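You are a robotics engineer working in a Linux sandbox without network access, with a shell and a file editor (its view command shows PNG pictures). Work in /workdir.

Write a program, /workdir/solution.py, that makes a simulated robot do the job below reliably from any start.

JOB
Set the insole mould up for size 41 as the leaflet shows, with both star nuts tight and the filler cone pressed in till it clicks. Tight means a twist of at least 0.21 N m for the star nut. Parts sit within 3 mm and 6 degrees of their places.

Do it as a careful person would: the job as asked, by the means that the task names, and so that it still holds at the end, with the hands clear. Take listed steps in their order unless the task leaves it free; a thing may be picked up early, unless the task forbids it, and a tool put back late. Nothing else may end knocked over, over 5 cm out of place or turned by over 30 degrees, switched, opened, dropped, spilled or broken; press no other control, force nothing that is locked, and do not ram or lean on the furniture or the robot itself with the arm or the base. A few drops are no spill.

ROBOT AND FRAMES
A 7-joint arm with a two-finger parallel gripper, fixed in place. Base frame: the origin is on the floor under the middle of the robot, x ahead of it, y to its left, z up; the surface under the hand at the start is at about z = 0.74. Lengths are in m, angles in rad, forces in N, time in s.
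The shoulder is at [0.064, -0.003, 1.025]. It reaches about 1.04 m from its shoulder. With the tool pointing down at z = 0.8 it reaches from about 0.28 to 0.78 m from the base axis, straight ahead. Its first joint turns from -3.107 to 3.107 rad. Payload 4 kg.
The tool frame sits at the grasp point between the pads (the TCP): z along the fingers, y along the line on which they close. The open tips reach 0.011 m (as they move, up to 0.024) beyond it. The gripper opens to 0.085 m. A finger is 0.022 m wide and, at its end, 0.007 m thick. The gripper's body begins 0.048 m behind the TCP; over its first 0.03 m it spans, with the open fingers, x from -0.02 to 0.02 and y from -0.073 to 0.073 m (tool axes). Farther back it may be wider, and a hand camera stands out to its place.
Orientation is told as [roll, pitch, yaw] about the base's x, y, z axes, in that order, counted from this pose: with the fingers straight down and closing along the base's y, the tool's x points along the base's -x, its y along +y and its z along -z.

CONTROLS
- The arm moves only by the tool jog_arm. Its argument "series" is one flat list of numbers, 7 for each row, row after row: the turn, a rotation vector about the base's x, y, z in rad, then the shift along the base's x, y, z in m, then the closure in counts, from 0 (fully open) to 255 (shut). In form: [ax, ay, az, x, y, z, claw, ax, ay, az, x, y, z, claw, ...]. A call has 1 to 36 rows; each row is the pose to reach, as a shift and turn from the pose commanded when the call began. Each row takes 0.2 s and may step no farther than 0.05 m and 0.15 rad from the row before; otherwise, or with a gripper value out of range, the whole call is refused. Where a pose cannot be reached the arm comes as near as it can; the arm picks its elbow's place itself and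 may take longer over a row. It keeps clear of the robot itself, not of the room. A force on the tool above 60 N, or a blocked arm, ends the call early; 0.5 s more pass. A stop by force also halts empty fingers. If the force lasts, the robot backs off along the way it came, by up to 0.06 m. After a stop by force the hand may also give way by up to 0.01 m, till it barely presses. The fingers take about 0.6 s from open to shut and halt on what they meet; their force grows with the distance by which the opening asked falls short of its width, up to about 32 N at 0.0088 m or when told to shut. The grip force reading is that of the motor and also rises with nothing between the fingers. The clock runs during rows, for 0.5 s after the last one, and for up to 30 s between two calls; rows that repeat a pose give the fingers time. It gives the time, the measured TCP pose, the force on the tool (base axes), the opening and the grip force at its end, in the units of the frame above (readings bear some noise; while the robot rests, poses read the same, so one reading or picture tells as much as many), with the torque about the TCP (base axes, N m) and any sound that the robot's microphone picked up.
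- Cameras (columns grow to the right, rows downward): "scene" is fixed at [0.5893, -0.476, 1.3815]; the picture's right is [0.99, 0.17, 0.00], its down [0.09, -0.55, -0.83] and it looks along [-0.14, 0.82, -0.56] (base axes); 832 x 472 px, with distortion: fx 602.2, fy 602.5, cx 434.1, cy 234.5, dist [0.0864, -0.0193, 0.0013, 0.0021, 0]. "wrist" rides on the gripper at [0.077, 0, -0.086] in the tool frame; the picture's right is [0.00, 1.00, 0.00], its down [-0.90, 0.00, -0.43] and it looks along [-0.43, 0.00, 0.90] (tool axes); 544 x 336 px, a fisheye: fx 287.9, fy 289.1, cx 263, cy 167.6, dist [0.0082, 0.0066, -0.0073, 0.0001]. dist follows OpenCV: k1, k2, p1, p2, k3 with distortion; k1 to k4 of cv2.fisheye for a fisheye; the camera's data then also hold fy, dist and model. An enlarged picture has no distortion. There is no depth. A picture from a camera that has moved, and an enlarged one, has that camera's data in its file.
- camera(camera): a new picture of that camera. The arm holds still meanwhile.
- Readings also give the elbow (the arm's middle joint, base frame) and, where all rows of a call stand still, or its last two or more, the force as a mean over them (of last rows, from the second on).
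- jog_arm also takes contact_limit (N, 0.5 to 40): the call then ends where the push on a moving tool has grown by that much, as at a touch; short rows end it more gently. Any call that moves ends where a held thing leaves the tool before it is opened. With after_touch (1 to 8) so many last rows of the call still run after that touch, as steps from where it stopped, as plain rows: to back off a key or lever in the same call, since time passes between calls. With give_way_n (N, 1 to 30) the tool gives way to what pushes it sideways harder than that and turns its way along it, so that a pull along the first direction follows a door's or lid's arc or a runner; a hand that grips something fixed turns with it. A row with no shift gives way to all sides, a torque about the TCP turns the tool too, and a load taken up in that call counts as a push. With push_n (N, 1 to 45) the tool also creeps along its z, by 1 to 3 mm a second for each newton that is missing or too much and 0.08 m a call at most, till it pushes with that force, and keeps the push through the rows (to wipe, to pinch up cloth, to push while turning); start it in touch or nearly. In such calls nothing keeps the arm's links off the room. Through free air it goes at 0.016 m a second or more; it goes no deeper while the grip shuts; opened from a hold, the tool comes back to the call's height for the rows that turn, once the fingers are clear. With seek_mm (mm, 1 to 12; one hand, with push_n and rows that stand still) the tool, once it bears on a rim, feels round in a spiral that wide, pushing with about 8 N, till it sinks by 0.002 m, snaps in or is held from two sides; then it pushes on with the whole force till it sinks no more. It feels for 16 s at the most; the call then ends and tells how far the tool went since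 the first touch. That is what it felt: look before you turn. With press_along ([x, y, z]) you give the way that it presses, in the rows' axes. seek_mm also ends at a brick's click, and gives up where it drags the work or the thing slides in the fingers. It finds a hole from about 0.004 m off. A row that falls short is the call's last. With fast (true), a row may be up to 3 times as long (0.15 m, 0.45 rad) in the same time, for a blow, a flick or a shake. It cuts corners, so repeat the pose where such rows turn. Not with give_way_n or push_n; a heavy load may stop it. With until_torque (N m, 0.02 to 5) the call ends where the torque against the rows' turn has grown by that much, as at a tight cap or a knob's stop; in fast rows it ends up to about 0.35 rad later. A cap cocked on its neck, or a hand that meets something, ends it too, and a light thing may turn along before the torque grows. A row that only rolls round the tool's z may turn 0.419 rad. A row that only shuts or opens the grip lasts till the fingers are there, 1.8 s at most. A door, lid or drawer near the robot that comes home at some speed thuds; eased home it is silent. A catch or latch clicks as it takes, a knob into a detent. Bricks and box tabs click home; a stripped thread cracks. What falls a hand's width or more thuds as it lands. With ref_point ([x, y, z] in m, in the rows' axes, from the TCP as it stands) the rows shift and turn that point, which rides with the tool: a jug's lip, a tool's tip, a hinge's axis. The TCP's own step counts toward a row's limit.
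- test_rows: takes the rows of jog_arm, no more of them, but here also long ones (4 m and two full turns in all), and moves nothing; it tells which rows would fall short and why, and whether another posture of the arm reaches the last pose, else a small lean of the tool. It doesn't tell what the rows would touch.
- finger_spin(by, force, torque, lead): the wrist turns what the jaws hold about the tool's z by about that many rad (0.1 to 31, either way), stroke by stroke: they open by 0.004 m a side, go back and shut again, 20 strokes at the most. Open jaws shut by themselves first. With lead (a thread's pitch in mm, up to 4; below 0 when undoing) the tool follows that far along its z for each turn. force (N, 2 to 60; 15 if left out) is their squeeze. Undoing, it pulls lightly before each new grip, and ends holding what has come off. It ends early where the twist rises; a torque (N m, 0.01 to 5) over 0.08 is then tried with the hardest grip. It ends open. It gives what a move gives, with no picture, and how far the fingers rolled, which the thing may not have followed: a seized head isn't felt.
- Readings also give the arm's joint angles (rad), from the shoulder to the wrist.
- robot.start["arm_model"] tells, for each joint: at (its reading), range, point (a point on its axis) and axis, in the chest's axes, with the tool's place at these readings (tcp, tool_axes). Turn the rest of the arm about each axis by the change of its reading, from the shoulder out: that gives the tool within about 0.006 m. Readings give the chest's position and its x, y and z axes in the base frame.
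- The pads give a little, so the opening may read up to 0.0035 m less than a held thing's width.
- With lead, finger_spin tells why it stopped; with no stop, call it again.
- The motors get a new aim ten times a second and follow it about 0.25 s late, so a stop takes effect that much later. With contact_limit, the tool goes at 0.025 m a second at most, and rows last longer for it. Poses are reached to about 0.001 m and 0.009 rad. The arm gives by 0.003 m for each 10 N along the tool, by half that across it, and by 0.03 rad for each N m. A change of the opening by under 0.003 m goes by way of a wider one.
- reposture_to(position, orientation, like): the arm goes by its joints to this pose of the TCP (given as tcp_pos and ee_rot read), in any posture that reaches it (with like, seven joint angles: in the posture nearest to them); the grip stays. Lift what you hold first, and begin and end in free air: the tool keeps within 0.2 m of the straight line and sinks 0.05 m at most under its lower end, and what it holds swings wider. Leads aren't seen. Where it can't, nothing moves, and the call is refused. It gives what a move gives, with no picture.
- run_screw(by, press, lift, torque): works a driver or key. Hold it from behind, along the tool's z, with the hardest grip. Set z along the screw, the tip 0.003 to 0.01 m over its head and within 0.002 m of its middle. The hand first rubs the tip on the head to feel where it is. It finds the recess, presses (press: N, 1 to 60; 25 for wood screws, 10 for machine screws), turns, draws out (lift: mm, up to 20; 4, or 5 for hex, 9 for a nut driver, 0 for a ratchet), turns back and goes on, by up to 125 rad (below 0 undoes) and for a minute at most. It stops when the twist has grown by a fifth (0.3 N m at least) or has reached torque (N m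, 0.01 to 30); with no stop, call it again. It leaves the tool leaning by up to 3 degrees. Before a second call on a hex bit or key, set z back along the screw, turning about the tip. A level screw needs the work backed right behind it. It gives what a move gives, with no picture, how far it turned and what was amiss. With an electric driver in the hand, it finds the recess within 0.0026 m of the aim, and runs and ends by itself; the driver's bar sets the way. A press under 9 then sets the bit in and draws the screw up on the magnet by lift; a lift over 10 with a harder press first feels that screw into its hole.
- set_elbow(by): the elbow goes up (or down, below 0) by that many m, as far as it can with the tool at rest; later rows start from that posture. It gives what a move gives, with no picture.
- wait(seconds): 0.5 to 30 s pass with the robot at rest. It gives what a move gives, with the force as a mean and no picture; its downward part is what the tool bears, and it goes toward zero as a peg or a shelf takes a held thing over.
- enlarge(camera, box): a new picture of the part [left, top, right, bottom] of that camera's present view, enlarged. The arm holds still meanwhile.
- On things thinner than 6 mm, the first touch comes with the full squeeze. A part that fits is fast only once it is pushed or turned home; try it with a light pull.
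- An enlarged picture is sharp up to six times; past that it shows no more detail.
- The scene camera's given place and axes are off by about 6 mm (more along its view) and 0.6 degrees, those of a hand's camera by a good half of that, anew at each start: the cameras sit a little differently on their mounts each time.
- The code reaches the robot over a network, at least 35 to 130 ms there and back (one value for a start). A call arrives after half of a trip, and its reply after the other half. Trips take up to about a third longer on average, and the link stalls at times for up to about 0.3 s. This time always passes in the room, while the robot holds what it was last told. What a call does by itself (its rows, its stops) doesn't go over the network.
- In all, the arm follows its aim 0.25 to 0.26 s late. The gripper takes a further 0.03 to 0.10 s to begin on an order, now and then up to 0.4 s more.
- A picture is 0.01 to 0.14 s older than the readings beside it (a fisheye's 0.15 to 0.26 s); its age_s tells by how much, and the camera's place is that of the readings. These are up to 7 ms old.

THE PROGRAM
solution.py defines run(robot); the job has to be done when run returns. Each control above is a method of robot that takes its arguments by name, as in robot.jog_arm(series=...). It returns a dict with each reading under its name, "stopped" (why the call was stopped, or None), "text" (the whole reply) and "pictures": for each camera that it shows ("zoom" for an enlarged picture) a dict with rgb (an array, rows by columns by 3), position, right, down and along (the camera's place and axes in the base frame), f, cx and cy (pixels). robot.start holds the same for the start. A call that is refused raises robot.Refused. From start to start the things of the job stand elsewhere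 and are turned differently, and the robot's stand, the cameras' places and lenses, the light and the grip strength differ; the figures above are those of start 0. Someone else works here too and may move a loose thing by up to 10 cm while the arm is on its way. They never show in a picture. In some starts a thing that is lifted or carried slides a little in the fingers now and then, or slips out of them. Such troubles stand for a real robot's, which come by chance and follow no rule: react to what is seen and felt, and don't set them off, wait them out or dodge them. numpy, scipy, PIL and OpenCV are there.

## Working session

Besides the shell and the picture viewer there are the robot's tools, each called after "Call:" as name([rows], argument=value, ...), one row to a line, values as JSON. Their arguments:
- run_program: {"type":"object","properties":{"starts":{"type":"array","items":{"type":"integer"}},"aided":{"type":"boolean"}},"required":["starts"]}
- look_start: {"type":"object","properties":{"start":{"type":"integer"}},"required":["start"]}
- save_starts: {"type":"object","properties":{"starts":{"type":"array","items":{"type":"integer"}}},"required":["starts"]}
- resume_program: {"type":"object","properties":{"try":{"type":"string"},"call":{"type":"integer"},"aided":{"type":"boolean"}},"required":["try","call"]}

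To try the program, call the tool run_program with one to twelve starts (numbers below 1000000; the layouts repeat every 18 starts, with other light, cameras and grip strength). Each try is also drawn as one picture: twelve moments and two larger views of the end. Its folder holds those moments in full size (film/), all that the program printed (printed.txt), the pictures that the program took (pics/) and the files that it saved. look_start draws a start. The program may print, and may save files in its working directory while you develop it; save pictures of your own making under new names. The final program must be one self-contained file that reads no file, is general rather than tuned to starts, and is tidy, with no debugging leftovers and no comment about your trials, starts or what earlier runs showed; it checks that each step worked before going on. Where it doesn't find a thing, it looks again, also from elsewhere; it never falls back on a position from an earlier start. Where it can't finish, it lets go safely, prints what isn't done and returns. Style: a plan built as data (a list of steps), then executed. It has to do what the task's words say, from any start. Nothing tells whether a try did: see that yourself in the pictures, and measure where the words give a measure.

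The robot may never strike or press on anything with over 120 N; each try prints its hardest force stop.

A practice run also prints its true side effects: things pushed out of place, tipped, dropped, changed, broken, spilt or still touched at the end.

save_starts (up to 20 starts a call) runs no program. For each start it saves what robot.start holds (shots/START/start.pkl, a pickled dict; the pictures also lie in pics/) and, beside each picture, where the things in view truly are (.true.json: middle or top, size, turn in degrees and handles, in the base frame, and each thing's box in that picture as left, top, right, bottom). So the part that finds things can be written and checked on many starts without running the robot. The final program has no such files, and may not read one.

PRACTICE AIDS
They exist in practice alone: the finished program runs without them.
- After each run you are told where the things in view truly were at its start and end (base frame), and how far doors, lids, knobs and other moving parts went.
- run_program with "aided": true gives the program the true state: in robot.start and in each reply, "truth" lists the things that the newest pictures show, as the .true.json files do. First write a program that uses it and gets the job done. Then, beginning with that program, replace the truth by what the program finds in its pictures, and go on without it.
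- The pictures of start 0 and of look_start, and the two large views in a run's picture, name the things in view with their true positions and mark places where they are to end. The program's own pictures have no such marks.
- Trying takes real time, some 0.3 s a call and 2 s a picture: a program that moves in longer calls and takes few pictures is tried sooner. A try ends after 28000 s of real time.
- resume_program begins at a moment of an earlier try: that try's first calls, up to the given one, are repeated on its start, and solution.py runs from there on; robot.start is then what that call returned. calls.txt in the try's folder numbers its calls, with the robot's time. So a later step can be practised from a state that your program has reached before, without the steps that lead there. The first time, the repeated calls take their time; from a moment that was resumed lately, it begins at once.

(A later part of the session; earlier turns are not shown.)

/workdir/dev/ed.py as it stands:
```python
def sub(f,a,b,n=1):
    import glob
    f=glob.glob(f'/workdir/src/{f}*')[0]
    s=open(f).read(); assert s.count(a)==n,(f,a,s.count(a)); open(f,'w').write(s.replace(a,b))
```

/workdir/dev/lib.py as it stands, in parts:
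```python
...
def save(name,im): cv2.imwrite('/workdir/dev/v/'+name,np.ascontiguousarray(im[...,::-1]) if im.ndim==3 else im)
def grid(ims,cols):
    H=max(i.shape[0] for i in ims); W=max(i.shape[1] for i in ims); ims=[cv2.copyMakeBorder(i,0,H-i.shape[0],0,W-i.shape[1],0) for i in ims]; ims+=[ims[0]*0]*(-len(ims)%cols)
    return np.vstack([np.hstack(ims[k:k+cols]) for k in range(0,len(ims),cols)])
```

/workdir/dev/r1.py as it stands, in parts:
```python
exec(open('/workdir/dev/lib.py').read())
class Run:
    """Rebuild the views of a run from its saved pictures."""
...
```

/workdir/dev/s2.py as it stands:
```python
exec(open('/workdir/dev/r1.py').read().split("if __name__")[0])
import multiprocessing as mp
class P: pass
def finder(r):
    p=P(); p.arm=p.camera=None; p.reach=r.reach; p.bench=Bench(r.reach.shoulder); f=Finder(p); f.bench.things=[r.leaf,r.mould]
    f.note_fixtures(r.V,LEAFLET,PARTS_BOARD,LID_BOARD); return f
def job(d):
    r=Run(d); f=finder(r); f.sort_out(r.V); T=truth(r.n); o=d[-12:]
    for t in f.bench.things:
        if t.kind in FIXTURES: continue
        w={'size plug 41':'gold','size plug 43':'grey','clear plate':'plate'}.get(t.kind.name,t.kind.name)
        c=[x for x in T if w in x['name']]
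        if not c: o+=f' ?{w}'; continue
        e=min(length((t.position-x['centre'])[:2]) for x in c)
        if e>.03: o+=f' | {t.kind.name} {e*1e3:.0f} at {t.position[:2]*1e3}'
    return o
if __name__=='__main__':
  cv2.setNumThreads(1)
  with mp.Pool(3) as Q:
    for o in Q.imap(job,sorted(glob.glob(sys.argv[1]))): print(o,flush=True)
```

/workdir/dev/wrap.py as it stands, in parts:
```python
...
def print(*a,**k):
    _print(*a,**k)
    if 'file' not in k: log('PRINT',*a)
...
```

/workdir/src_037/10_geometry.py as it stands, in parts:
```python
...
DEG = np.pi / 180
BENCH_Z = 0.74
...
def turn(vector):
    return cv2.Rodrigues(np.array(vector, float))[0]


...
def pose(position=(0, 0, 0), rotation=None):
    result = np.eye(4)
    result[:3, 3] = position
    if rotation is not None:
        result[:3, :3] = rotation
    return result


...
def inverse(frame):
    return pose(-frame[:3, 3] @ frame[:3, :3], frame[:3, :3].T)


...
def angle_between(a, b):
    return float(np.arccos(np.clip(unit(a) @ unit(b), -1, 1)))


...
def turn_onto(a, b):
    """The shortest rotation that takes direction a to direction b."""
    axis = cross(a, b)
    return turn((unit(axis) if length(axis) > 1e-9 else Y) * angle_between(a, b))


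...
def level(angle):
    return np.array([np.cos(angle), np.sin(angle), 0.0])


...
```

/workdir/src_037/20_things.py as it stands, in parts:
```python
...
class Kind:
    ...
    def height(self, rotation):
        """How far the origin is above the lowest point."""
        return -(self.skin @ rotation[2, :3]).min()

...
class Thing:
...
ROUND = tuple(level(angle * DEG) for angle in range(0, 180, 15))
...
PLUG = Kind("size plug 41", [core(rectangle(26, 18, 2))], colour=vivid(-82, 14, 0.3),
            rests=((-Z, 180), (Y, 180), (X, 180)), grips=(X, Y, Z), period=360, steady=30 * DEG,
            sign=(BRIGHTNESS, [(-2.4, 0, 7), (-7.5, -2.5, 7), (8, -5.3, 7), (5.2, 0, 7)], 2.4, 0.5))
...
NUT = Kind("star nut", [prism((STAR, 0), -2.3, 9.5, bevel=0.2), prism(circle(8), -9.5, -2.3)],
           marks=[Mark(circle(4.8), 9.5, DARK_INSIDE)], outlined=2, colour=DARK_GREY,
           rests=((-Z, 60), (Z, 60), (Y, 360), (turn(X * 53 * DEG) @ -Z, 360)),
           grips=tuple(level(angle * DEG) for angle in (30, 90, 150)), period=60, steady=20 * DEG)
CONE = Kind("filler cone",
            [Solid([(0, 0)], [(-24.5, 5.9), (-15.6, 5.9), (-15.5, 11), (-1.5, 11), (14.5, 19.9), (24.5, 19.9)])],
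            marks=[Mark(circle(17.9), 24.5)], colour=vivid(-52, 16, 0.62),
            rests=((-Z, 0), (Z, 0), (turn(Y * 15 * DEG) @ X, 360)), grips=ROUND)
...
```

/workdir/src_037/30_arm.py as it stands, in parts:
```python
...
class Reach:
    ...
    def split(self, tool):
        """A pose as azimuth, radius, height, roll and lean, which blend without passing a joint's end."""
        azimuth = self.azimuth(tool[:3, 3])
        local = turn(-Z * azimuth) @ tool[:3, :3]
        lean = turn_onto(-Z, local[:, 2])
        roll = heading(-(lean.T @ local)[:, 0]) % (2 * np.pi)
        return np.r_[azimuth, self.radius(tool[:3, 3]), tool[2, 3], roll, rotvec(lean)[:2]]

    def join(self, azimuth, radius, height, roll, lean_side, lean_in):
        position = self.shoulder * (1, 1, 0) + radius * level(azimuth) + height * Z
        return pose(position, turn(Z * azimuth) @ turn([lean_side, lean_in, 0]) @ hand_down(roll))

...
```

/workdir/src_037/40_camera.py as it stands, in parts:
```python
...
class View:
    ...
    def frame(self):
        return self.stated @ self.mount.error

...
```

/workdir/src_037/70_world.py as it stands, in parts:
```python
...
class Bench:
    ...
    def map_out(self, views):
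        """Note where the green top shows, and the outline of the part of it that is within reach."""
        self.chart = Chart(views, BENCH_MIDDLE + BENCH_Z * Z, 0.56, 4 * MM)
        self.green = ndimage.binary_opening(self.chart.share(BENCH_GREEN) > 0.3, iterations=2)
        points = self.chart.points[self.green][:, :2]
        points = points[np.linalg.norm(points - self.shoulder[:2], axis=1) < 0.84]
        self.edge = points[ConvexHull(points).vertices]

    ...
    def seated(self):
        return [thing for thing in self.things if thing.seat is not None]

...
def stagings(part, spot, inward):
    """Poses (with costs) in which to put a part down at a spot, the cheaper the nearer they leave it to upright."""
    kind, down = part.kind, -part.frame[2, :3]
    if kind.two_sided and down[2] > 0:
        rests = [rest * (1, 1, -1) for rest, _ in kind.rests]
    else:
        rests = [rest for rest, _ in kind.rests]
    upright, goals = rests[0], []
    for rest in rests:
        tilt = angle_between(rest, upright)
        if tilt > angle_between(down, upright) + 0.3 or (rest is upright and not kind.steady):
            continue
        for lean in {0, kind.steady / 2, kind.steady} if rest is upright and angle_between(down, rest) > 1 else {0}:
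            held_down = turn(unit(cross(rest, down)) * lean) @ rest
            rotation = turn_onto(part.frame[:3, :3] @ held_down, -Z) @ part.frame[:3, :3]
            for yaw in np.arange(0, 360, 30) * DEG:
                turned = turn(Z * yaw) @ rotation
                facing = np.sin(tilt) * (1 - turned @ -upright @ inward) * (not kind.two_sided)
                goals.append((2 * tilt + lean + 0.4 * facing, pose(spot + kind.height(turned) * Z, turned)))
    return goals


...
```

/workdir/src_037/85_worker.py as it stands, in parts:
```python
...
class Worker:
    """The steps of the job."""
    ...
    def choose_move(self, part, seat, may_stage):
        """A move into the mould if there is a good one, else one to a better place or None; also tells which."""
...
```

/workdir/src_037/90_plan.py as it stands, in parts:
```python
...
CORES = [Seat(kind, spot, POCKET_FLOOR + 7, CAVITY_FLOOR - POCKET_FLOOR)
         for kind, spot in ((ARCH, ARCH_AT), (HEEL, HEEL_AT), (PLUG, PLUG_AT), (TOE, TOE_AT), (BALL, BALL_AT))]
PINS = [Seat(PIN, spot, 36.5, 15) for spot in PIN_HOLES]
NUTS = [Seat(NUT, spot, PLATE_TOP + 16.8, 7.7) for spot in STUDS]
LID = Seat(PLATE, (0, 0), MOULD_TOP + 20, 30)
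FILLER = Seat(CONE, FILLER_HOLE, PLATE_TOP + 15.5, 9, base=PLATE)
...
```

Call:
run_program(starts=[151,152,153,154,155,156,157,158,159])

```text
start 151: the program ran to its end; ended at 941 s after 387 calls; force stops 0; side effects: none; picture: runs/039_start151/film.png
truly, at the start (base frame, m): insole mould middle [0.462, 0.433, 0.767], turned -45.0 degrees; heel core middle [0.353, 0.231, 0.747], turned 59.0 degrees; arch core middle [0.496, 0.261, 0.747], turned 136.0 degrees; gold size plug middle [0.594, 0.078, 0.765], turned -46.0 degrees; ball core middle [0.572, 0.202, 0.765], turned -46.0 degrees; toe core middle [0.424, 0.3, 0.747], turned 173.0 degrees; guide pin middle [0.667, 0.299, 0.767], turned 134.0 degrees; guide pin middle [0.736, 0.227, 0.767], turned 134.0 degrees; clear mould plate middle [0.149, 0.729, 0.769], turned 126.0 degrees; star nut middle [0.364, 0.334, 0.749], turned -76.0 degrees; star nut middle [0.494, 0.574, 0.749], turned 17.0 degrees; filler cone middle [0.687, 0.018, 0.764], turned 128.0 degrees; grey size plug middle [0.553, 0.122, 0.765], turned -46.0 degrees; mould parts board middle [0.629, 0.194, 0.749], turned -46.0 degrees
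truly, at the end (base frame, m): insole mould middle [0.462, 0.434, 0.767], turned -45.0 degrees; heel core middle [0.394, 0.502, 0.761], turned 61.0 degrees; arch core middle [0.431, 0.46, 0.761], turned -46.0 degrees; gold size plug middle [0.47, 0.421, 0.761], turned -45.0 degrees; ball core middle [0.504, 0.392, 0.761], turned -45.0 degrees; toe core middle [0.54, 0.365, 0.761], turned -178.0 degrees; guide pin middle [0.333, 0.492, 0.776], turned 131.0 degrees; guide pin middle [0.52, 0.305, 0.776], turned 129.0 degrees; clear mould plate middle [0.462, 0.433, 0.789], turned -45.0 degrees; star nut middle [0.421, 0.393, 0.788], turned -124.0 degrees; star nut middle [0.502, 0.474, 0.788], turned -4.0 degrees; filler cone middle [0.518, 0.372, 0.795], turned 127.0 degrees; mould parts board middle [0.629, 0.194, 0.749], turned -46.0 degrees; grey size plug middle [0.553, 0.122, 0.765], turned -46.0 degrees; mould leaflet middle [0.623, 0.648, 0.873], turned -44.0 degrees; mould lid board middle [0.235, 0.646, 0.751], turned -47.0 degrees
done: the mould is set up for size 41

start 152: the program ran to its end; ended at 1008 s after 412 calls; force stops 0; side effects: none; picture: runs/039_start152/film.png
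truly, at the start (base frame, m): insole mould middle [0.517, 0.353, 0.767], turned -24.0 degrees; heel core middle [0.775, 0.002, 0.747], turned 137.0 degrees; arch core middle [0.5, 0.01, 0.747], turned 143.0 degrees; gold size plug middle [0.642, -0.023, 0.765], turned -45.0 degrees; ball core middle [0.617, 0.101, 0.765], turned -45.0 degrees; toe core middle [0.617, -0.086, 0.747], turned -49.0 degrees; guide pin middle [0.709, 0.2, 0.767], turned 135.0 degrees; guide pin middle [0.78, 0.129, 0.767], turned 135.0 degrees; clear mould plate middle [0.199, 0.575, 0.783], turned 45.0 degrees; star nut middle [0.412, 0.213, 0.749], turned 116.0 degrees; star nut middle [0.319, 0.541, 0.758], turned -127.0 degrees; filler cone middle [0.432, 0.128, 0.764], turned 151.0 degrees; grey size plug middle [0.6, 0.02, 0.765], turned -45.0 degrees; mould parts board middle [0.674, 0.094, 0.749], turned -45.0 degrees
truly, at the end (base frame, m): insole mould middle [0.517, 0.353, 0.767], turned -24.0 degrees; heel core middle [0.429, 0.391, 0.761], turned 98.0 degrees; arch core middle [0.479, 0.366, 0.761], turned -24.0 degrees; gold size plug middle [0.528, 0.345, 0.761], turned -24.0 degrees; ball core middle [0.571, 0.33, 0.761], turned -24.0 degrees; toe core middle [0.615, 0.317, 0.761], turned -108.0 degrees; guide pin middle [0.376, 0.36, 0.776], turned 144.0 degrees; guide pin middle [0.618, 0.254, 0.776], turned 143.0 degrees; clear mould plate middle [0.516, 0.354, 0.789], turned -24.0 degrees; star nut middle [0.494, 0.301, 0.788], turned 78.0 degrees; star nut middle [0.54, 0.405, 0.788], turned -164.0 degrees; filler cone middle [0.591, 0.317, 0.795], turned 158.0 degrees; mould leaflet middle [0.703, 0.516, 0.873], turned -42.0 degrees; mould parts board middle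 [0.674, 0.094, 0.749], turned -45.0 degrees; grey size plug middle [0.6, 0.02, 0.765], turned -45.0 degrees
setback: the size plug 41 left the fingers
done: the mould is set up for size 41

start 153: the program ran to its end; ended at 1010 s after 416 calls; force stops 0; side effects: none; picture: runs/039_start153/film.png
truly, at the start (base frame, m): insole mould middle [0.353, 0.479, 0.767], turned -46.0 degrees; heel core middle [0.219, 0.443, 0.747], turned 97.0 degrees; arch core middle [0.716, 0.31, 0.747], turned -96.0 degrees; gold size plug middle [0.487, 0.118, 0.765], turned -43.0 degrees; ball core middle [0.458, 0.241, 0.765], turned -43.0 degrees; toe core middle [0.391, 0.209, 0.765], turned 169.0 degrees; guide pin middle [0.546, 0.343, 0.767], turned 137.0 degrees; guide pin middle [0.619, 0.275, 0.767], turned 137.0 degrees; clear mould plate middle [0.068, 0.686, 0.783], turned 42.0 degrees; star nut middle [0.254, 0.388, 0.749], turned 65.0 degrees; star nut middle [0.05, 0.497, 0.758], turned 126.0 degrees; filler cone middle [0.334, 0.322, 0.764], turned 4.0 degrees; grey size plug middle [0.443, 0.159, 0.765], turned -43.0 degrees; mould parts board middle [0.515, 0.236, 0.749], turned -43.0 degrees; mould lid board middle [0.096, 0.655, 0.751], turned -48.0 degrees; mould leaflet middle [0.526, 0.685, 0.873], turned -31.0 degrees
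truly, at the end (base frame, m): insole mould middle [0.353, 0.479, 0.767], turned -46.0 degrees; heel core middle [0.286, 0.547, 0.761], turned 0.0 degrees; arch core middle [0.322, 0.505, 0.761], turned -46.0 degrees; gold size plug middle [0.36, 0.467, 0.761], turned -46.0 degrees; ball core middle [0.395, 0.437, 0.761], turned -46.0 degrees; toe core middle [0.431, 0.409, 0.761], turned 170.0 degrees; guide pin middle [0.225, 0.539, 0.776], turned 141.0 degrees; guide pin middle [0.409, 0.35, 0.776], turned 131.0 degrees; clear mould plate middle [0.354, 0.479, 0.789], turned -46.0 degrees; star nut middle [0.312, 0.439, 0.788], turned 55.0 degrees; star nut middle [0.394, 0.518, 0.788], turned 115.0 degrees; filler cone middle [0.409, 0.417, 0.795], turned 5.0 degrees; mould parts board middle [0.515, 0.236, 0.749], turned -43.0 degrees; mould leaflet middle [0.526, 0.685, 0.873], turned -31.0 degrees; grey size plug middle [0.443, 0.159, 0.765], turned -43.0 degrees; mould lid board middle [0.096, 0.655, 0.751], turned -48.0 degrees
setback: the size plug 41 left the fingers
done: the mould is set up for size 41

start 154: the program ran to its end; ended at 937 s after 378 calls; force stops 0; side effects: none; picture: runs/039_start154/film.png
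truly, at the start (base frame, m): insole mould middle [0.457, 0.441, 0.767], turned -44.0 degrees; heel core middle [0.775, 0.143, 0.747], turned -136.0 degrees; arch core middle [0.655, 0.429, 0.747], turned -72.0 degrees; gold size plug middle [0.594, 0.071, 0.765], turned -43.0 degrees; ball core middle [0.566, 0.194, 0.765], turned -43.0 degrees; toe core middle [0.709, 0.156, 0.765], turned 176.0 degrees; guide pin middle [0.654, 0.296, 0.767], turned 137.0 degrees; guide pin middle [0.727, 0.227, 0.767], turned 137.0 degrees; clear mould plate middle [0.145, 0.726, 0.769], turned 119.0 degrees; star nut middle [0.305, 0.4, 0.749], turned 43.0 degrees; star nut middle [0.242, 0.512, 0.758], turned -51.0 degrees; filler cone middle [0.361, 0.276, 0.764], turned 177.0 degrees; mould lid board middle [0.215, 0.629, 0.751], turned -41.0 degrees; grey size plug middle [0.55, 0.112, 0.765], turned -43.0 degrees; mould parts board middle [0.622, 0.188, 0.749], turned -43.0 degrees
truly, at the end (base frame, m): insole mould middle [0.457, 0.441, 0.767], turned -44.0 degrees; heel core middle [0.387, 0.507, 0.761], turned 120.0 degrees; arch core middle [0.426, 0.466, 0.761], turned -44.0 degrees; gold size plug middle [0.465, 0.429, 0.761], turned -44.0 degrees; ball core middle [0.5, 0.401, 0.761], turned -43.0 degrees; toe core middle [0.537, 0.375, 0.761], turned -180.0 degrees; guide pin middle [0.326, 0.496, 0.776], turned 148.0 degrees; guide pin middle [0.518, 0.314, 0.776], turned 142.0 degrees; clear mould plate middle [0.456, 0.441, 0.789], turned -43.0 degrees; star nut middle [0.417, 0.4, 0.788], turned -2.0 degrees; star nut middle [0.496, 0.482, 0.788], turned -66.0 degrees; filler cone middle [0.514, 0.381, 0.795], turned 178.0 degrees; mould parts board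 middle [0.622, 0.188, 0.749], turned -43.0 degrees; mould leaflet middle [0.676, 0.619, 0.873], turned -40.0 degrees; grey size plug middle [0.55, 0.112, 0.765], turned -43.0 degrees; mould lid board middle [0.215, 0.629, 0.751], turned -41.0 degrees
done: the mould is set up for size 41

start 155: the program ran to its end; ended at 912 s after 374 calls; force stops 0; side effects: none; picture: runs/039_start155/film.png
truly, at the start (base frame, m): insole mould middle [0.455, 0.377, 0.767], turned -42.0 degrees; heel core middle [0.38, 0.204, 0.747], turned -140.0 degrees; arch core middle [0.681, 0.177, 0.765], turned -29.0 degrees; gold size plug middle [0.588, 0.008, 0.765], turned -49.0 degrees; ball core middle [0.572, 0.133, 0.765], turned -49.0 degrees; toe core middle [0.309, 0.303, 0.747], turned 46.0 degrees; guide pin middle [0.671, 0.225, 0.767], turned 131.0 degrees; guide pin middle [0.736, 0.15, 0.767], turned 131.0 degrees; clear mould plate middle [0.182, 0.604, 0.783], turned 43.0 degrees; star nut middle [0.284, 0.383, 0.749], turned 11.0 degrees; star nut middle [0.218, 0.328, 0.749], turned -25.0 degrees; filler cone middle [0.848, 0.239, 0.764], turned -91.0 degrees; grey size plug middle [0.549, 0.053, 0.765], turned -49.0 degrees; mould parts board middle [0.628, 0.122, 0.749], turned -49.0 degrees; mould leaflet middle [0.608, 0.593, 0.873], turned -49.0 degrees
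truly, at the end (base frame, m): insole mould middle [0.455, 0.377, 0.767], turned -42.0 degrees; heel core middle [0.384, 0.442, 0.761], turned -168.0 degrees; arch core middle [0.423, 0.402, 0.761], turned -42.0 degrees; gold size plug middle [0.463, 0.366, 0.761], turned -42.0 degrees; ball core middle [0.499, 0.339, 0.761], turned -42.0 degrees; toe core middle [0.536, 0.313, 0.761], turned 51.0 degrees; guide pin middle [0.323, 0.429, 0.776], turned 134.0 degrees; guide pin middle [0.519, 0.251, 0.776], turned 132.0 degrees; clear mould plate middle [0.455, 0.377, 0.789], turned -42.0 degrees; star nut middle [0.417, 0.335, 0.788], turned -2.0 degrees; star nut middle [0.493, 0.419, 0.788], turned -61.0 degrees; filler cone middle [0.514, 0.319, 0.795], turned -89.0 degrees; mould parts board middle [0.628, 0.122, 0.749], turned -49.0 degrees; grey size plug middle [0.549, 0.053, 0.765], turned -49.0 degrees; mould leaflet middle [0.608, 0.593, 0.873], turned -49.0 degrees; mould lid board middle [0.21, 0.574, 0.751], turned -47.0 degrees
done: the mould is set up for size 41

start 156: the program ran to its end; ended at 1025 s after 437 calls; force stops 0; side effects: none; picture: runs/039_start156/film.png
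truly, at the start (base frame, m): insole mould middle [0.467, 0.359, 0.767], turned -45.0 degrees; heel core middle [0.356, 0.283, 0.747], turned -73.0 degrees; arch core middle [0.755, 0.183, 0.765], turned -36.0 degrees; gold size plug middle [0.593, 0.002, 0.765], turned -44.0 degrees; ball core middle [0.566, 0.125, 0.765], turned -44.0 degrees; toe core middle [0.777, 0.095, 0.747], turned -49.0 degrees; guide pin middle [0.655, 0.226, 0.767], turned 136.0 degrees; guide pin middle [0.727, 0.157, 0.767], turned 136.0 degrees; clear mould plate middle [0.16, 0.623, 0.783], turned 35.0 degrees; star nut middle [0.453, 0.551, 0.749], turned -92.0 degrees; star nut middle [0.585, 0.436, 0.749], turned 143.0 degrees; filler cone middle [0.698, -0.038, 0.764], turned -97.0 degrees; grey size plug middle [0.55, 0.043, 0.765], turned -44.0 degrees; mould parts board middle [0.622, 0.119, 0.749], turned -44.0 degrees; mould leaflet middle [0.663, 0.562, 0.873], turned -48.0 degrees; mould lid board middle [0.184, 0.588, 0.751], turned -55.0 degrees
truly, at the end (base frame, m): insole mould middle [0.467, 0.359, 0.767], turned -45.0 degrees; heel core middle [0.399, 0.427, 0.761], turned -25.0 degrees; arch core middle [0.436, 0.385, 0.761], turned -45.0 degrees; gold size plug middle [0.475, 0.348, 0.761], turned -45.0 degrees; ball core middle [0.51, 0.318, 0.761], turned -45.0 degrees; toe core middle [0.546, 0.291, 0.761], turned -45.0 degrees; guide pin middle [0.339, 0.417, 0.776], turned 126.0 degrees; guide pin middle [0.525, 0.23, 0.776], turned 125.0 degrees; clear mould plate middle [0.468, 0.359, 0.789], turned -45.0 degrees; star nut middle [0.507, 0.4, 0.788], turned -123.0 degrees; star nut middle [0.427, 0.319, 0.788], turned 116.0 degrees; filler cone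 middle [0.524, 0.297, 0.795], turned -95.0 degrees; mould parts board middle [0.622, 0.119, 0.749], turned -44.0 degrees; grey size plug middle [0.55, 0.043, 0.765], turned -44.0 degrees; mould leaflet middle [0.663, 0.562, 0.873], turned -48.0 degrees
done: the mould is set up for size 41

start 157: the program ran to its end; ended at 1132 s after 477 calls; force stops 0; side effects: none; picture: runs/039_start157/film.png
truly, at the start (base frame, m): insole mould middle [0.495, 0.39, 0.767], turned -47.0 degrees; heel core middle [0.654, 0.392, 0.747], turned 0.0 degrees; arch core middle [0.752, 0.301, 0.747], turned -31.0 degrees; gold size plug middle [0.633, 0.049, 0.765], turned -43.0 degrees; ball core middle [0.604, 0.172, 0.765], turned -43.0 degrees; toe core middle [0.423, 0.177, 0.747], turned 84.0 degrees; guide pin middle [0.692, 0.274, 0.767], turned 137.0 degrees; guide pin middle [0.765, 0.206, 0.767], turned 137.0 degrees; clear mould plate middle [0.225, 0.627, 0.783], turned 39.0 degrees; star nut middle [0.37, 0.31, 0.749], turned -151.0 degrees; star nut middle [0.283, 0.512, 0.758], turned 12.0 degrees; filler cone middle [0.839, 0.269, 0.755], turned 167.0 degrees; grey size plug middle [0.589, 0.09, 0.765], turned -43.0 degrees; mould parts board middle [0.66, 0.167, 0.749], turned -43.0 degrees
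truly, at the end (base frame, m): insole mould middle [0.495, 0.389, 0.767], turned -47.0 degrees; heel core middle [0.429, 0.46, 0.761], turned 16.0 degrees; arch core middle [0.465, 0.416, 0.761], turned -47.0 degrees; gold size plug middle [0.503, 0.377, 0.761], turned -47.0 degrees; ball core middle [0.536, 0.347, 0.761], turned -47.0 degrees; toe core middle [0.571, 0.318, 0.761], turned 81.0 degrees; guide pin middle [0.368, 0.452, 0.776], turned 131.0 degrees; guide pin middle [0.548, 0.259, 0.776], turned 129.0 degrees; clear mould plate middle [0.494, 0.39, 0.789], turned -47.0 degrees; star nut middle [0.453, 0.35, 0.788], turned 173.0 degrees; star nut middle [0.536, 0.428, 0.788], turned -6.0 degrees; filler cone middle [0.548, 0.327, 0.795], turned 80.0 degrees; mould parts board middle [0.66, 0.167, 0.749], turned -43.0 degrees; mould leaflet middle [0.726, 0.567, 0.873], turned -55.0 degrees; grey size plug middle [0.589, 0.09, 0.765], turned -43.0 degrees; mould lid board middle [0.252, 0.594, 0.751], turned -51.0 degrees
setback: the guide pin left the fingers
done: the mould is set up for size 41

start 158: the program ran to its end; ended at 965 s after 383 calls; force stops 0; side effects: none; picture: runs/039_start158/film.png
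truly, at the start (base frame, m): insole mould middle [0.364, 0.478, 0.767], turned -137.0 degrees; heel core middle [0.371, 0.221, 0.747], turned -101.0 degrees; arch core middle [0.8, 0.296, 0.747], turned -80.0 degrees; gold size plug middle [0.607, 0.083, 0.765], turned -45.0 degrees; ball core middle [0.582, 0.207, 0.765], turned -45.0 degrees; toe core middle [0.332, 0.29, 0.747], turned -21.0 degrees; guide pin middle [0.674, 0.306, 0.767], turned 135.0 degrees; guide pin middle [0.745, 0.235, 0.767], turned 135.0 degrees; clear mould plate middle [0.188, 0.665, 0.783], turned 45.0 degrees; star nut middle [0.553, 0.419, 0.749], turned -27.0 degrees; star nut middle [0.266, 0.56, 0.758], turned 160.0 degrees; filler cone middle [0.403, 0.324, 0.764], turned 164.0 degrees; grey size plug middle [0.564, 0.126, 0.765], turned -45.0 degrees; mould parts board middle [0.639, 0.2, 0.749], turned -45.0 degrees
truly, at the end (base frame, m): insole mould middle [0.364, 0.478, 0.767], turned -137.0 degrees; heel core middle [0.433, 0.544, 0.761], turned -131.0 degrees; arch core middle [0.39, 0.508, 0.761], turned -137.0 degrees; gold size plug middle [0.352, 0.471, 0.761], turned -137.0 degrees; ball core middle [0.322, 0.438, 0.761], turned 43.0 degrees; toe core middle [0.293, 0.402, 0.761], turned -26.0 degrees; guide pin middle [0.426, 0.605, 0.776], turned 129.0 degrees; guide pin middle [0.233, 0.424, 0.776], turned 132.0 degrees; clear mould plate middle [0.364, 0.478, 0.789], turned -137.0 degrees; star nut middle [0.403, 0.437, 0.788], turned -36.0 degrees; star nut middle [0.325, 0.52, 0.788], turned 144.0 degrees; filler cone middle [0.301, 0.424, 0.795], turned 160.0 degrees; mould lid board middle [0.218, 0.635, 0.751], turned -45.0 degrees; mould leaflet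 middle [0.668, 0.61, 0.873], turned -44.0 degrees; grey size plug middle [0.564, 0.126, 0.765], turned -45.0 degrees; mould parts board middle [0.639, 0.2, 0.749], turned -45.0 degrees
done: the mould is set up for size 41

start 159: the program ran to its end; ended at 2349 s after 1417 calls; force stops 0; side effects: none; picture: runs/039_start159/film.png
truly, at the start (base frame, m): insole mould middle [0.387, 0.459, 0.767], turned 59.0 degrees; heel core middle [0.436, 0.178, 0.754], turned -46.0 degrees; arch core middle [0.527, 0.076, 0.751], turned 12.0 degrees; gold size plug middle [0.571, 0.119, 0.765], turned -45.0 degrees; ball core middle [0.547, 0.243, 0.765], turned -45.0 degrees; toe core middle [0.706, 0.151, 0.747], turned 66.0 degrees; guide pin middle [0.639, 0.342, 0.767], turned 135.0 degrees; guide pin middle [0.709, 0.271, 0.767], turned 135.0 degrees; clear mould plate middle [0.176, 0.683, 0.783], turned 48.0 degrees; star nut middle [0.341, 0.699, 0.758], turned -53.0 degrees; star nut middle [0.17, 0.498, 0.758], turned -61.0 degrees; filler cone middle [0.483, 0.321, 0.764], turned -152.0 degrees; grey size plug middle [0.529, 0.161, 0.765], turned -45.0 degrees; mould parts board middle [0.603, 0.235, 0.749], turned -45.0 degrees
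truly, at the end (base frame, m): insole mould middle [0.389, 0.458, 0.767], turned 59.0 degrees; heel core middle [0.34, 0.375, 0.761], turned -102.0 degrees; arch core middle [0.371, 0.422, 0.761], turned 59.0 degrees; gold size plug middle [0.399, 0.468, 0.761], turned 59.0 degrees; ball core middle [0.419, 0.508, 0.761], turned -122.0 degrees; toe core middle [0.437, 0.55, 0.761], turned 66.0 degrees; guide pin middle [0.364, 0.319, 0.777], turned 137.0 degrees; guide pin middle [0.502, 0.544, 0.777], turned 137.0 degrees; clear mould plate middle [0.391, 0.458, 0.789], turned 59.0 degrees; star nut middle [0.341, 0.699, 0.758], turned -53.0 degrees; star nut middle [0.54, 0.41, 0.749], turned -123.0 degrees; filler cone middle [0.483, 0.321, 0.764], turned -152.0 degrees; mould parts board middle [0.603, 0.235, 0.749], turned -45.0 degrees; mould leaflet middle [0.62, 0.663, 0.873], turned -49.0 degrees; grey size plug middle [0.529, 0.161, 0.765], turned -45.0 degrees
setback: the heel core left the fingers
setback: the size plug 41 left the fingers
setback: the star nut left the fingers
setback: the star nut does not come to sit in its place
setback: the star nut does not come to sit in its place
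setback: the star nut does not come to sit in its place
setback: the star nut does not come to sit in its place
setback: the star nut does not come to sit in its place
not done: set the first star nut on its stud; tighten the first star nut; set the second star nut on its stud; tighten the second star nut; set the filler cone in the plate; press the filler cone till it clicks
```

View /workdir/runs/039_start159/film.png

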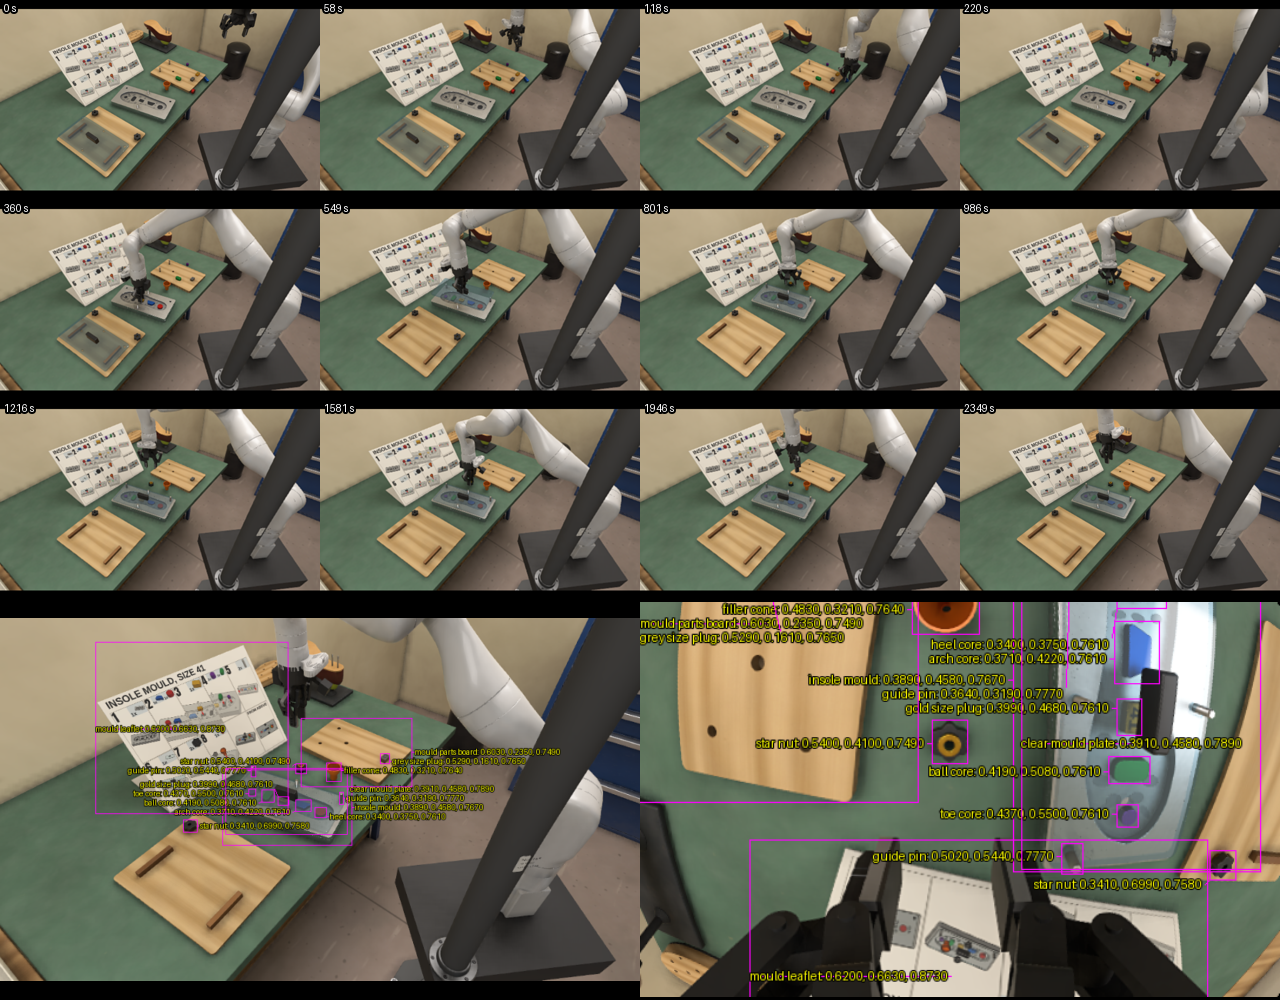

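```bash
cd /workdir; ls runs/039_start159/pics/*.png | wc -l; ls runs/039_start159/pics/*.png | sed 's/.*\///; s/.png//; s/_zoom//; s/_wrist/w/' | sort -n | tr '\n' ' ' | cut -c1-1400
```

```text
298
000_scene 000w 005w 007w 010w 012w 014w 017 019 022 024 027 029 032 034 037 039 042 044 047 049 052 054 057 059 062 064w 067w 069w 075 088 097 100 104 108 117w 120 130 135 150 152w 154 157 160 162 165 168 178w 181 190w 193 201 205 220 223 226 230 238w 241 250 254 265w 268 273w 276 288 293 303w 306 313 317 326w 330 340 344 352w 355 361 363 365 368 370 372 374 376 380w 390w 394w 401w 405 419 421w 423 425 428 431 433 435 437 439 442 446 457 465 467 469 472 480 491 493 495 499 508 515 517 519 522 534 542 544 546 550 559 568 570 573 577 587 596 598 600 603 615 625 627 629 632 643 651 653 655 658 668 678 681 683 686 697 707 709 711 716 724 731 733 735 738 746 755 757 759 763 774 781 783 785 789 797 807 809 811 815 824 835 837 839 843 851 860 862 864 869 876 884 886 888 891 901 911 914 916 920 928 935 937 939 942 953 964 966 968 972 981 991 993 995 998 1007 1018 1020 1022 1026 1037 1047 1049 1051 1054 1062 1072 1074 1076 1080 1091 1099 1101 1103 1106 1117 1128 1130 1132 1136 1147 1154 1156 1158 1161 1171 1182 1184 1186 1190 1201 1207 1209 1211 1214 1224 1234 1236 1239 1243 1252 1262 1264 1266 1269 1278 1284 1286 1288 1292 1301 1310 1312 1314 1317 1328 1338 1340 1342 1346 1354 1361 1363 1365 1369 1379 1386 1388 1390 1394 1403 1413 1415 1417 1420 1430 1437 1439 1442 1446 1457 1465 1467 1469 1472 1482 
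```

Call:
save_starts(starts=[159])

```text
shots/159: start.pkl, pics/000_scene.true.json, pics/000_wrist.true.json
```

```bash
cd /workdir; cat > dev/s1.py <<'EOF'
exec(open('/workdir/dev/lib.py').read())
d=sys.argv[1]; a,b=int(sys.argv[2]),int(sys.argv[3]); size=int(sys.argv[4]) if len(sys.argv)>4 else 150
num=lambda f:int(f.split('/')[-1].split('_')[0])
fs=[f for f in sorted(glob.glob(d+'/pics/*.png'),key=num) if a<=num(f)<=b]
ims=[]
for f in fs:
    im=cv2.imread(f); s=size/max(im.shape[:2]); im=cv2.resize(im,None,fx=s,fy=s,interpolation=cv2.INTER_AREA)
    cv2.putText(im,str(num(f)),(2,14),0,.5,(255,255,255),2); ims.append(im[...,::-1])
save('s1.png',grid(ims,1500//size))
EOF
python dev/s1.py runs/039_start159 405 700
```

```text
(no output)
```

View /workdir/dev/v/s1.png

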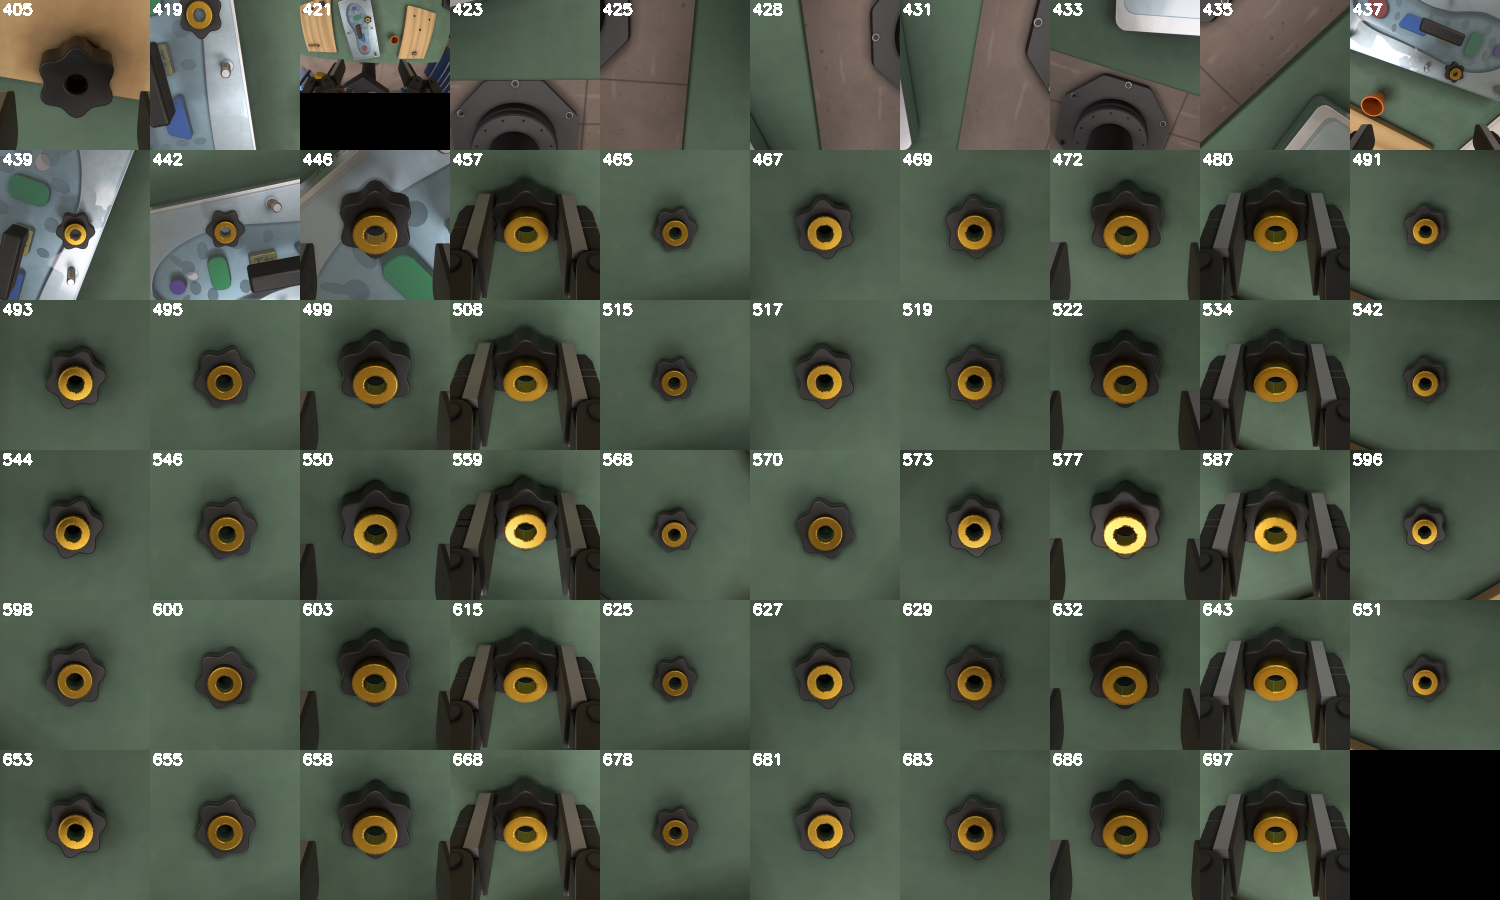

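```bash
cd /workdir; cat > dev/u1.py <<'EOF'
exec(open('/workdir/dev/s2.py').read().split("def job")[0])
r=Run('/workdir/runs/039_start159'); f=finder(r); f.bench.map_out(r.V); B=f.bench; fixed=list(B.things)
w=Worker.__new__(Worker); w.bench=B; w.reach=r.reach; w.arm=P(); w.arm.aim=r.tools[8]
SEATS={s.kind:s for s in (*CORES,*PINS,*NUTS,FILLER)}
def job(a):
    name,k,yaw,xy=a; kind=next(x for x in SEATS if x.name==name); seat=SEATS[kind]
    down=([d for d,_ in kind.rests]+[Z])[k]; R=turn(Z*yaw*DEG)@turn_onto(down,-Z)
    part=Thing(kind,pose((*xy,BENCH_Z+kind.height(R)),R)); B.things=fixed+[part]
    if kind in (NUT,CONE): B.things+=r.seated(*CORES,*PINS,LID)
    o=[]
    for n in range(5):
        tilt=angle_between(part.frame[:3,2],Z)/DEG
        m,direct=w.choose_move(part,seat,n<3)
        if not m: o.append(f'{tilt:.0f}:none'); break
        l=[angle_between((g@inverse(m.grip))[:3,2],-Z)/DEG for g in (part.frame,m.goal)]
        o.append(f'{tilt:.0f}(c{m.cost:.1f} w{m.width*1e3:.0f} l{l[0]:.0f}/{l[1]:.0f})')
        if direct: return a,True,o
        d=-m.goal[2,:3]; rest=min([x for x,_ in kind.rests]+[x*(1,1,-1) for x,_ in kind.rests if kind.two_sided],key=lambda x:angle_between(x,d))
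        R=turn_onto(m.goal[:3,:3]@rest,-Z)@m.goal[:3,:3]; part.frame=pose((*m.goal[:2,3],BENCH_Z+kind.height(R)),R)
    return a,False,o
if __name__=='__main__':
  cv2.setNumThreads(1); names=sys.argv[1].split(',') if len(sys.argv)>1 else None
  J=[(k.name,i,yaw,xy) for k in SEATS if not names or any(n in k.name for n in names) for i in range(1,len(k.rests)+(k is PLUG)) for yaw,xy in ((10,(.54,.41)),(125,(.33,.25)),(250,(.75,.37)))]
  with mp.Pool(2) as Q:
    for a,ok,o in Q.imap(job,J): print('ok  ' if ok else 'FAIL',*a,' > '.join(o),flush=True)
EOF
time timeout 560 python dev/u1.py
```

```text
ok   arch core 1 10 (0.54, 0.41) 90(c2.2 w14 l10/51) > 0(c0.6 w21 l0/0)
ok   arch core 1 125 (0.33, 0.25) 90(c2.1 w14 l0/50) > 0(c0.6 w21 l0/0)
ok   arch core 1 250 (0.75, 0.37) 90(c2.4 w14 l15/52) > 0(c0.9 w39 l0/0)
ok   arch core 2 10 (0.54, 0.41) 90(c1.6 w42 l25/25) > 0(c0.6 w21 l0/0)
ok   arch core 2 125 (0.33, 0.25) 90(c2.1 w14 l0/50) > 0(c0.9 w39 l0/0)
ok   arch core 2 250 (0.75, 0.37) 90(c2.6 w14 l15/52) > 0(c0.6 w21 l0/0)
ok   heel core 1 10 (0.54, 0.41) 90(c1.8 w28 l15/35) > 0(c1.0 w28 l0/0)
ok   heel core 1 125 (0.33, 0.25) 90(c1.6 w28 l25/25) > 0(c1.0 w28 l0/0)
ok   heel core 1 250 (0.75, 0.37) 90(c1.6 w28 l25/25) > 0(c1.0 w28 l0/0)
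ok   size plug 41 1 10 (0.54, 0.41) 90(c1.6 w26 l25/35) > 0(c0.5 w18 l0/0)
ok   size plug 41 1 125 (0.33, 0.25) 90(c3.5 w14 l5/5) > 90(c1.6 w26 l20/40) > 0(c0.6 w26 l0/0)
ok   size plug 41 1 250 (0.75, 0.37) 90(c3.8 w14 l20/20) > 90(c1.6 w26 l20/40) > 0(c0.6 w26 l0/0)
ok   size plug 41 2 10 (0.54, 0.41) 90(c1.6 w18 l15/45) > 0(c0.6 w18 l0/0)
ok   size plug 41 2 125 (0.33, 0.25) 90(c1.5 w18 l30/30) > 0(c0.6 w18 l0/0)
ok   size plug 41 2 250 (0.75, 0.37) 90(c1.5 w18 l30/30) > 0(c0.6 w18 l0/0)
ok   size plug 41 3 10 (0.54, 0.41) 180(c5.6 w26 l37/53) > 90(c1.5 w26 l30/30) > 0(c0.5 w18 l0/0)
ok   size plug 41 3 125 (0.33, 0.25) 180(c5.4 w18 l37/53) > 90(c1.5 w18 l30/30) > 0(c0.6 w18 l0/0)
ok   size plug 41 3 250 (0.75, 0.37) 180(c5.3 w18 l45/45) > 90(c1.5 w18 l30/30) > 0(c0.6 w18 l0/0)
ok   toe core 1 10 (0.54, 0.41) 90(c2.2 w17 l10/50) > 0(c1.0 w17 l0/0)
ok   toe core 1 125 (0.33, 0.25) 90(c1.9 w17 l25/35) > 0(c1.0 w17 l0/0)
ok   toe core 1 250 (0.75, 0.37) 90(c1.9 w17 l25/35) > 0(c1.0 w17 l0/0)
ok   ball core 1 10 (0.54, 0.41) 90(c1.8 w36 l15/40) > 0(c0.5 w20 l0/0)
ok   ball core 1 125 (0.33, 0.25) 90(c1.7 w36 l25/30) > 0(c0.5 w20 l0/0)
ok   ball core 1 250 (0.75, 0.37) 90(c1.7 w36 l25/30) > 0(c0.5 w20 l0/0)
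ok   guide pin 1 10 (0.54, 0.41) 90(c5.1 w10 l37/53)
ok   guide pin 1 125 (0.33, 0.25) 90(c5.0 w10 l45/45)
ok   guide pin 1 250 (0.75, 0.37) 90(c5.0 w10 l45/45)
FAIL star nut 1 10 (0.54, 0.41) 180(c6.7 w29 l0/0) > 180(c6.7 w29 l0/0) > 180(c6.7 w29 l0/0) > 180(c6.7 w29 l0/0) > 180(c6.7 w29 l0/0)
FAIL star nut 1 125 (0.33, 0.25) 180(c6.7 w29 l0/0) > 180(c6.7 w29 l0/0) > 180(c6.7 w29 l0/0) > 180(c6.7 w29 l0/0) > 180(c6.7 w29 l0/0)
FAIL star nut 1 250 (0.75, 0.37) 180(c7.0 w29 l15/15) > 180(c6.7 w29 l0/0) > 180(c6.7 w29 l0/0) > 180(c6.7 w29 l0/0) > 180(c6.7 w29 l0/0)
ok   star nut 2 10 (0.54, 0.41) 90(c3.9 w29 l30/46) > 53(c1.2 w29 l31/29)
ok   star nut 2 125 (0.33, 0.25) 90(c2.8 w29 l38/48) > 0(c0.4 w29 l0/0)
ok   star nut 2 250 (0.75, 0.37) 90(c3.8 w29 l31/38) > 53(c1.2 w29 l31/29)
ok   star nut 3 10 (0.54, 0.41) 53(c1.2 w29 l31/29)
ok   star nut 3 125 (0.33, 0.25) 53(c1.2 w29 l25/39)
ok   star nut 3 250 (0.75, 0.37) 53(c1.5 w29 l24/54)
FAIL filler cone 1 10 (0.54, 0.41) 180(c0.6 w40 l0/0) > 180(c0.6 w40 l0/0) > 180(c0.6 w40 l0/0) > 180(c0.6 w40 l0/0) > 180(c0.6 w40 l0/0)
FAIL filler cone 1 125 (0.33, 0.25) 180(c0.6 w40 l0/0) > 180(c0.6 w40 l0/0) > 180(c0.6 w40 l0/0) > 180(c0.6 w40 l0/0) > 180(c0.6 w40 l0/0)
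ok   filler cone 1 250 (0.75, 0.37) 180(c0.9 w40 l15/15) > 180(c5.9 w40 l45/60) > 75(c1.5 w40 l37/38)
ok   filler cone 2 10 (0.54, 0.41) 75(c1.8 w40 l21/59)
ok   filler cone 2 125 (0.33, 0.25) 75(c1.5 w40 l30/45)
ok   filler cone 2 250 (0.75, 0.37) 75(c1.5 w40 l37/38)
real	2m12.621s
user	3m44.349s
sys	0m3.622s
```

```bash
cd /workdir; python - <<'EOF'
exec(open('/workdir/dev/ed.py').read())
sub('20',"grips=tuple(level(angle * DEG) for angle in (30, 90, 150)), period=60","grips=ROUND[::2], period=60")
sub('70','''    """Poses (with costs) in which to put a part down at a spot, the cheaper the nearer they leave it to upright."""
''','''    """Poses (with costs) in which to put a part down at a spot, the cheaper the nearer they leave it to upright.

    The hand turns a part by about a right angle at most, so it may be let go leaning and fall the rest of the way.
    """
''')
sub('70','''        tilt = angle_between(rest, upright)
''','''        tilt, away = angle_between(rest, upright), angle_between(down, rest)
''')
sub('70','''        for lean in {0, kind.steady / 2, kind.steady} if rest is upright and angle_between(down, rest) > 1 else {0}:
''','''        beyond = np.clip(away - np.pi / 2, 0, 40 * DEG)
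        for lean in {0, kind.steady / 2, kind.steady} if rest is upright and away > 1 else {beyond}:
''')
EOF
time timeout 560 python dev/u1.py nut,cone,plug,arch
```

```text
ok   arch core 1 10 (0.54, 0.41) 90(c2.2 w14 l10/51) > 0(c0.6 w21 l0/0)
ok   arch core 1 125 (0.33, 0.25) 90(c2.1 w14 l0/50) > 0(c0.6 w21 l0/0)
ok   arch core 1 250 (0.75, 0.37) 90(c2.4 w14 l15/52) > 0(c0.9 w39 l0/0)
ok   arch core 2 10 (0.54, 0.41) 90(c1.6 w42 l25/25) > 0(c0.6 w21 l0/0)
ok   arch core 2 125 (0.33, 0.25) 90(c2.1 w14 l0/50) > 0(c0.9 w39 l0/0)
ok   arch core 2 250 (0.75, 0.37) 90(c2.6 w14 l15/52) > 0(c0.6 w21 l0/0)
ok   size plug 41 1 10 (0.54, 0.41) 90(c1.6 w26 l25/35) > 0(c0.5 w18 l0/0)
ok   size plug 41 1 125 (0.33, 0.25) 90(c3.5 w14 l5/5) > 90(c1.6 w26 l20/40) > 0(c0.6 w26 l0/0)
ok   size plug 41 1 250 (0.75, 0.37) 90(c3.8 w14 l20/20) > 90(c1.6 w26 l20/40) > 0(c0.6 w26 l0/0)
ok   size plug 41 2 10 (0.54, 0.41) 90(c1.6 w18 l15/45) > 0(c0.6 w18 l0/0)
ok   size plug 41 2 125 (0.33, 0.25) 90(c1.5 w18 l30/30) > 0(c0.6 w18 l0/0)
ok   size plug 41 2 250 (0.75, 0.37) 90(c1.5 w18 l30/30) > 0(c0.6 w18 l0/0)
ok   size plug 41 3 10 (0.54, 0.41) 180(c5.6 w26 l37/53) > 90(c1.5 w26 l30/30) > 0(c0.5 w18 l0/0)
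ok   size plug 41 3 125 (0.33, 0.25) 180(c5.4 w18 l37/53) > 90(c1.5 w18 l30/30) > 0(c0.6 w18 l0/0)
ok   size plug 41 3 250 (0.75, 0.37) 180(c5.3 w18 l45/45) > 90(c1.5 w18 l30/30) > 0(c0.6 w18 l0/0)
ok   star nut 1 10 (0.54, 0.41) 180(c5.2 w33 l52/38) > 90(c1.9 w33 l37/53)
ok   star nut 1 125 (0.33, 0.25) 180(c6.5 w33 l30/60) > 90(c1.8 w33 l45/45)
ok   star nut 1 250 (0.75, 0.37) 180(c5.2 w33 l52/38) > 90(c1.8 w33 l45/45)
ok   star nut 2 10 (0.54, 0.41) 90(c1.8 w33 l20/50) > 0(c0.4 w29 l0/0)
ok   star nut 2 125 (0.33, 0.25) 90(c2.8 w29 l38/48) > 0(c0.4 w29 l0/0)
ok   star nut 2 250 (0.75, 0.37) 90(c3.8 w29 l31/38) > 53(c1.0 w33 l25/28)
ok   star nut 3 10 (0.54, 0.41) 53(c1.0 w33 l20/33)
ok   star nut 3 125 (0.33, 0.25) 53(c1.2 w29 l25/39)
ok   star nut 3 250 (0.75, 0.37) 53(c1.5 w29 l24/54)
FAIL filler cone 1 10 (0.54, 0.41) 180(c0.6 w40 l0/0) > 180(c0.6 w40 l0/0) > 180(c0.6 w40 l0/0) > 180(c0.6 w40 l0/0) > 180(c0.6 w40 l0/0)
ok   filler cone 1 125 (0.33, 0.25) 180(c8.5 w40 l37/54) > 75(c1.5 w40 l37/38)
ok   filler cone 1 250 (0.75, 0.37) 180(c5.6 w40 l37/53) > 75(c1.5 w40 l37/38)
ok   filler cone 2 10 (0.54, 0.41) 75(c1.8 w40 l21/59)
ok   filler cone 2 125 (0.33, 0.25) 75(c1.5 w40 l30/45)
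ok   filler cone 2 250 (0.75, 0.37) 75(c1.5 w40 l37/38)
real	1m44.840s
user	2m32.085s
sys	0m2.578s
```

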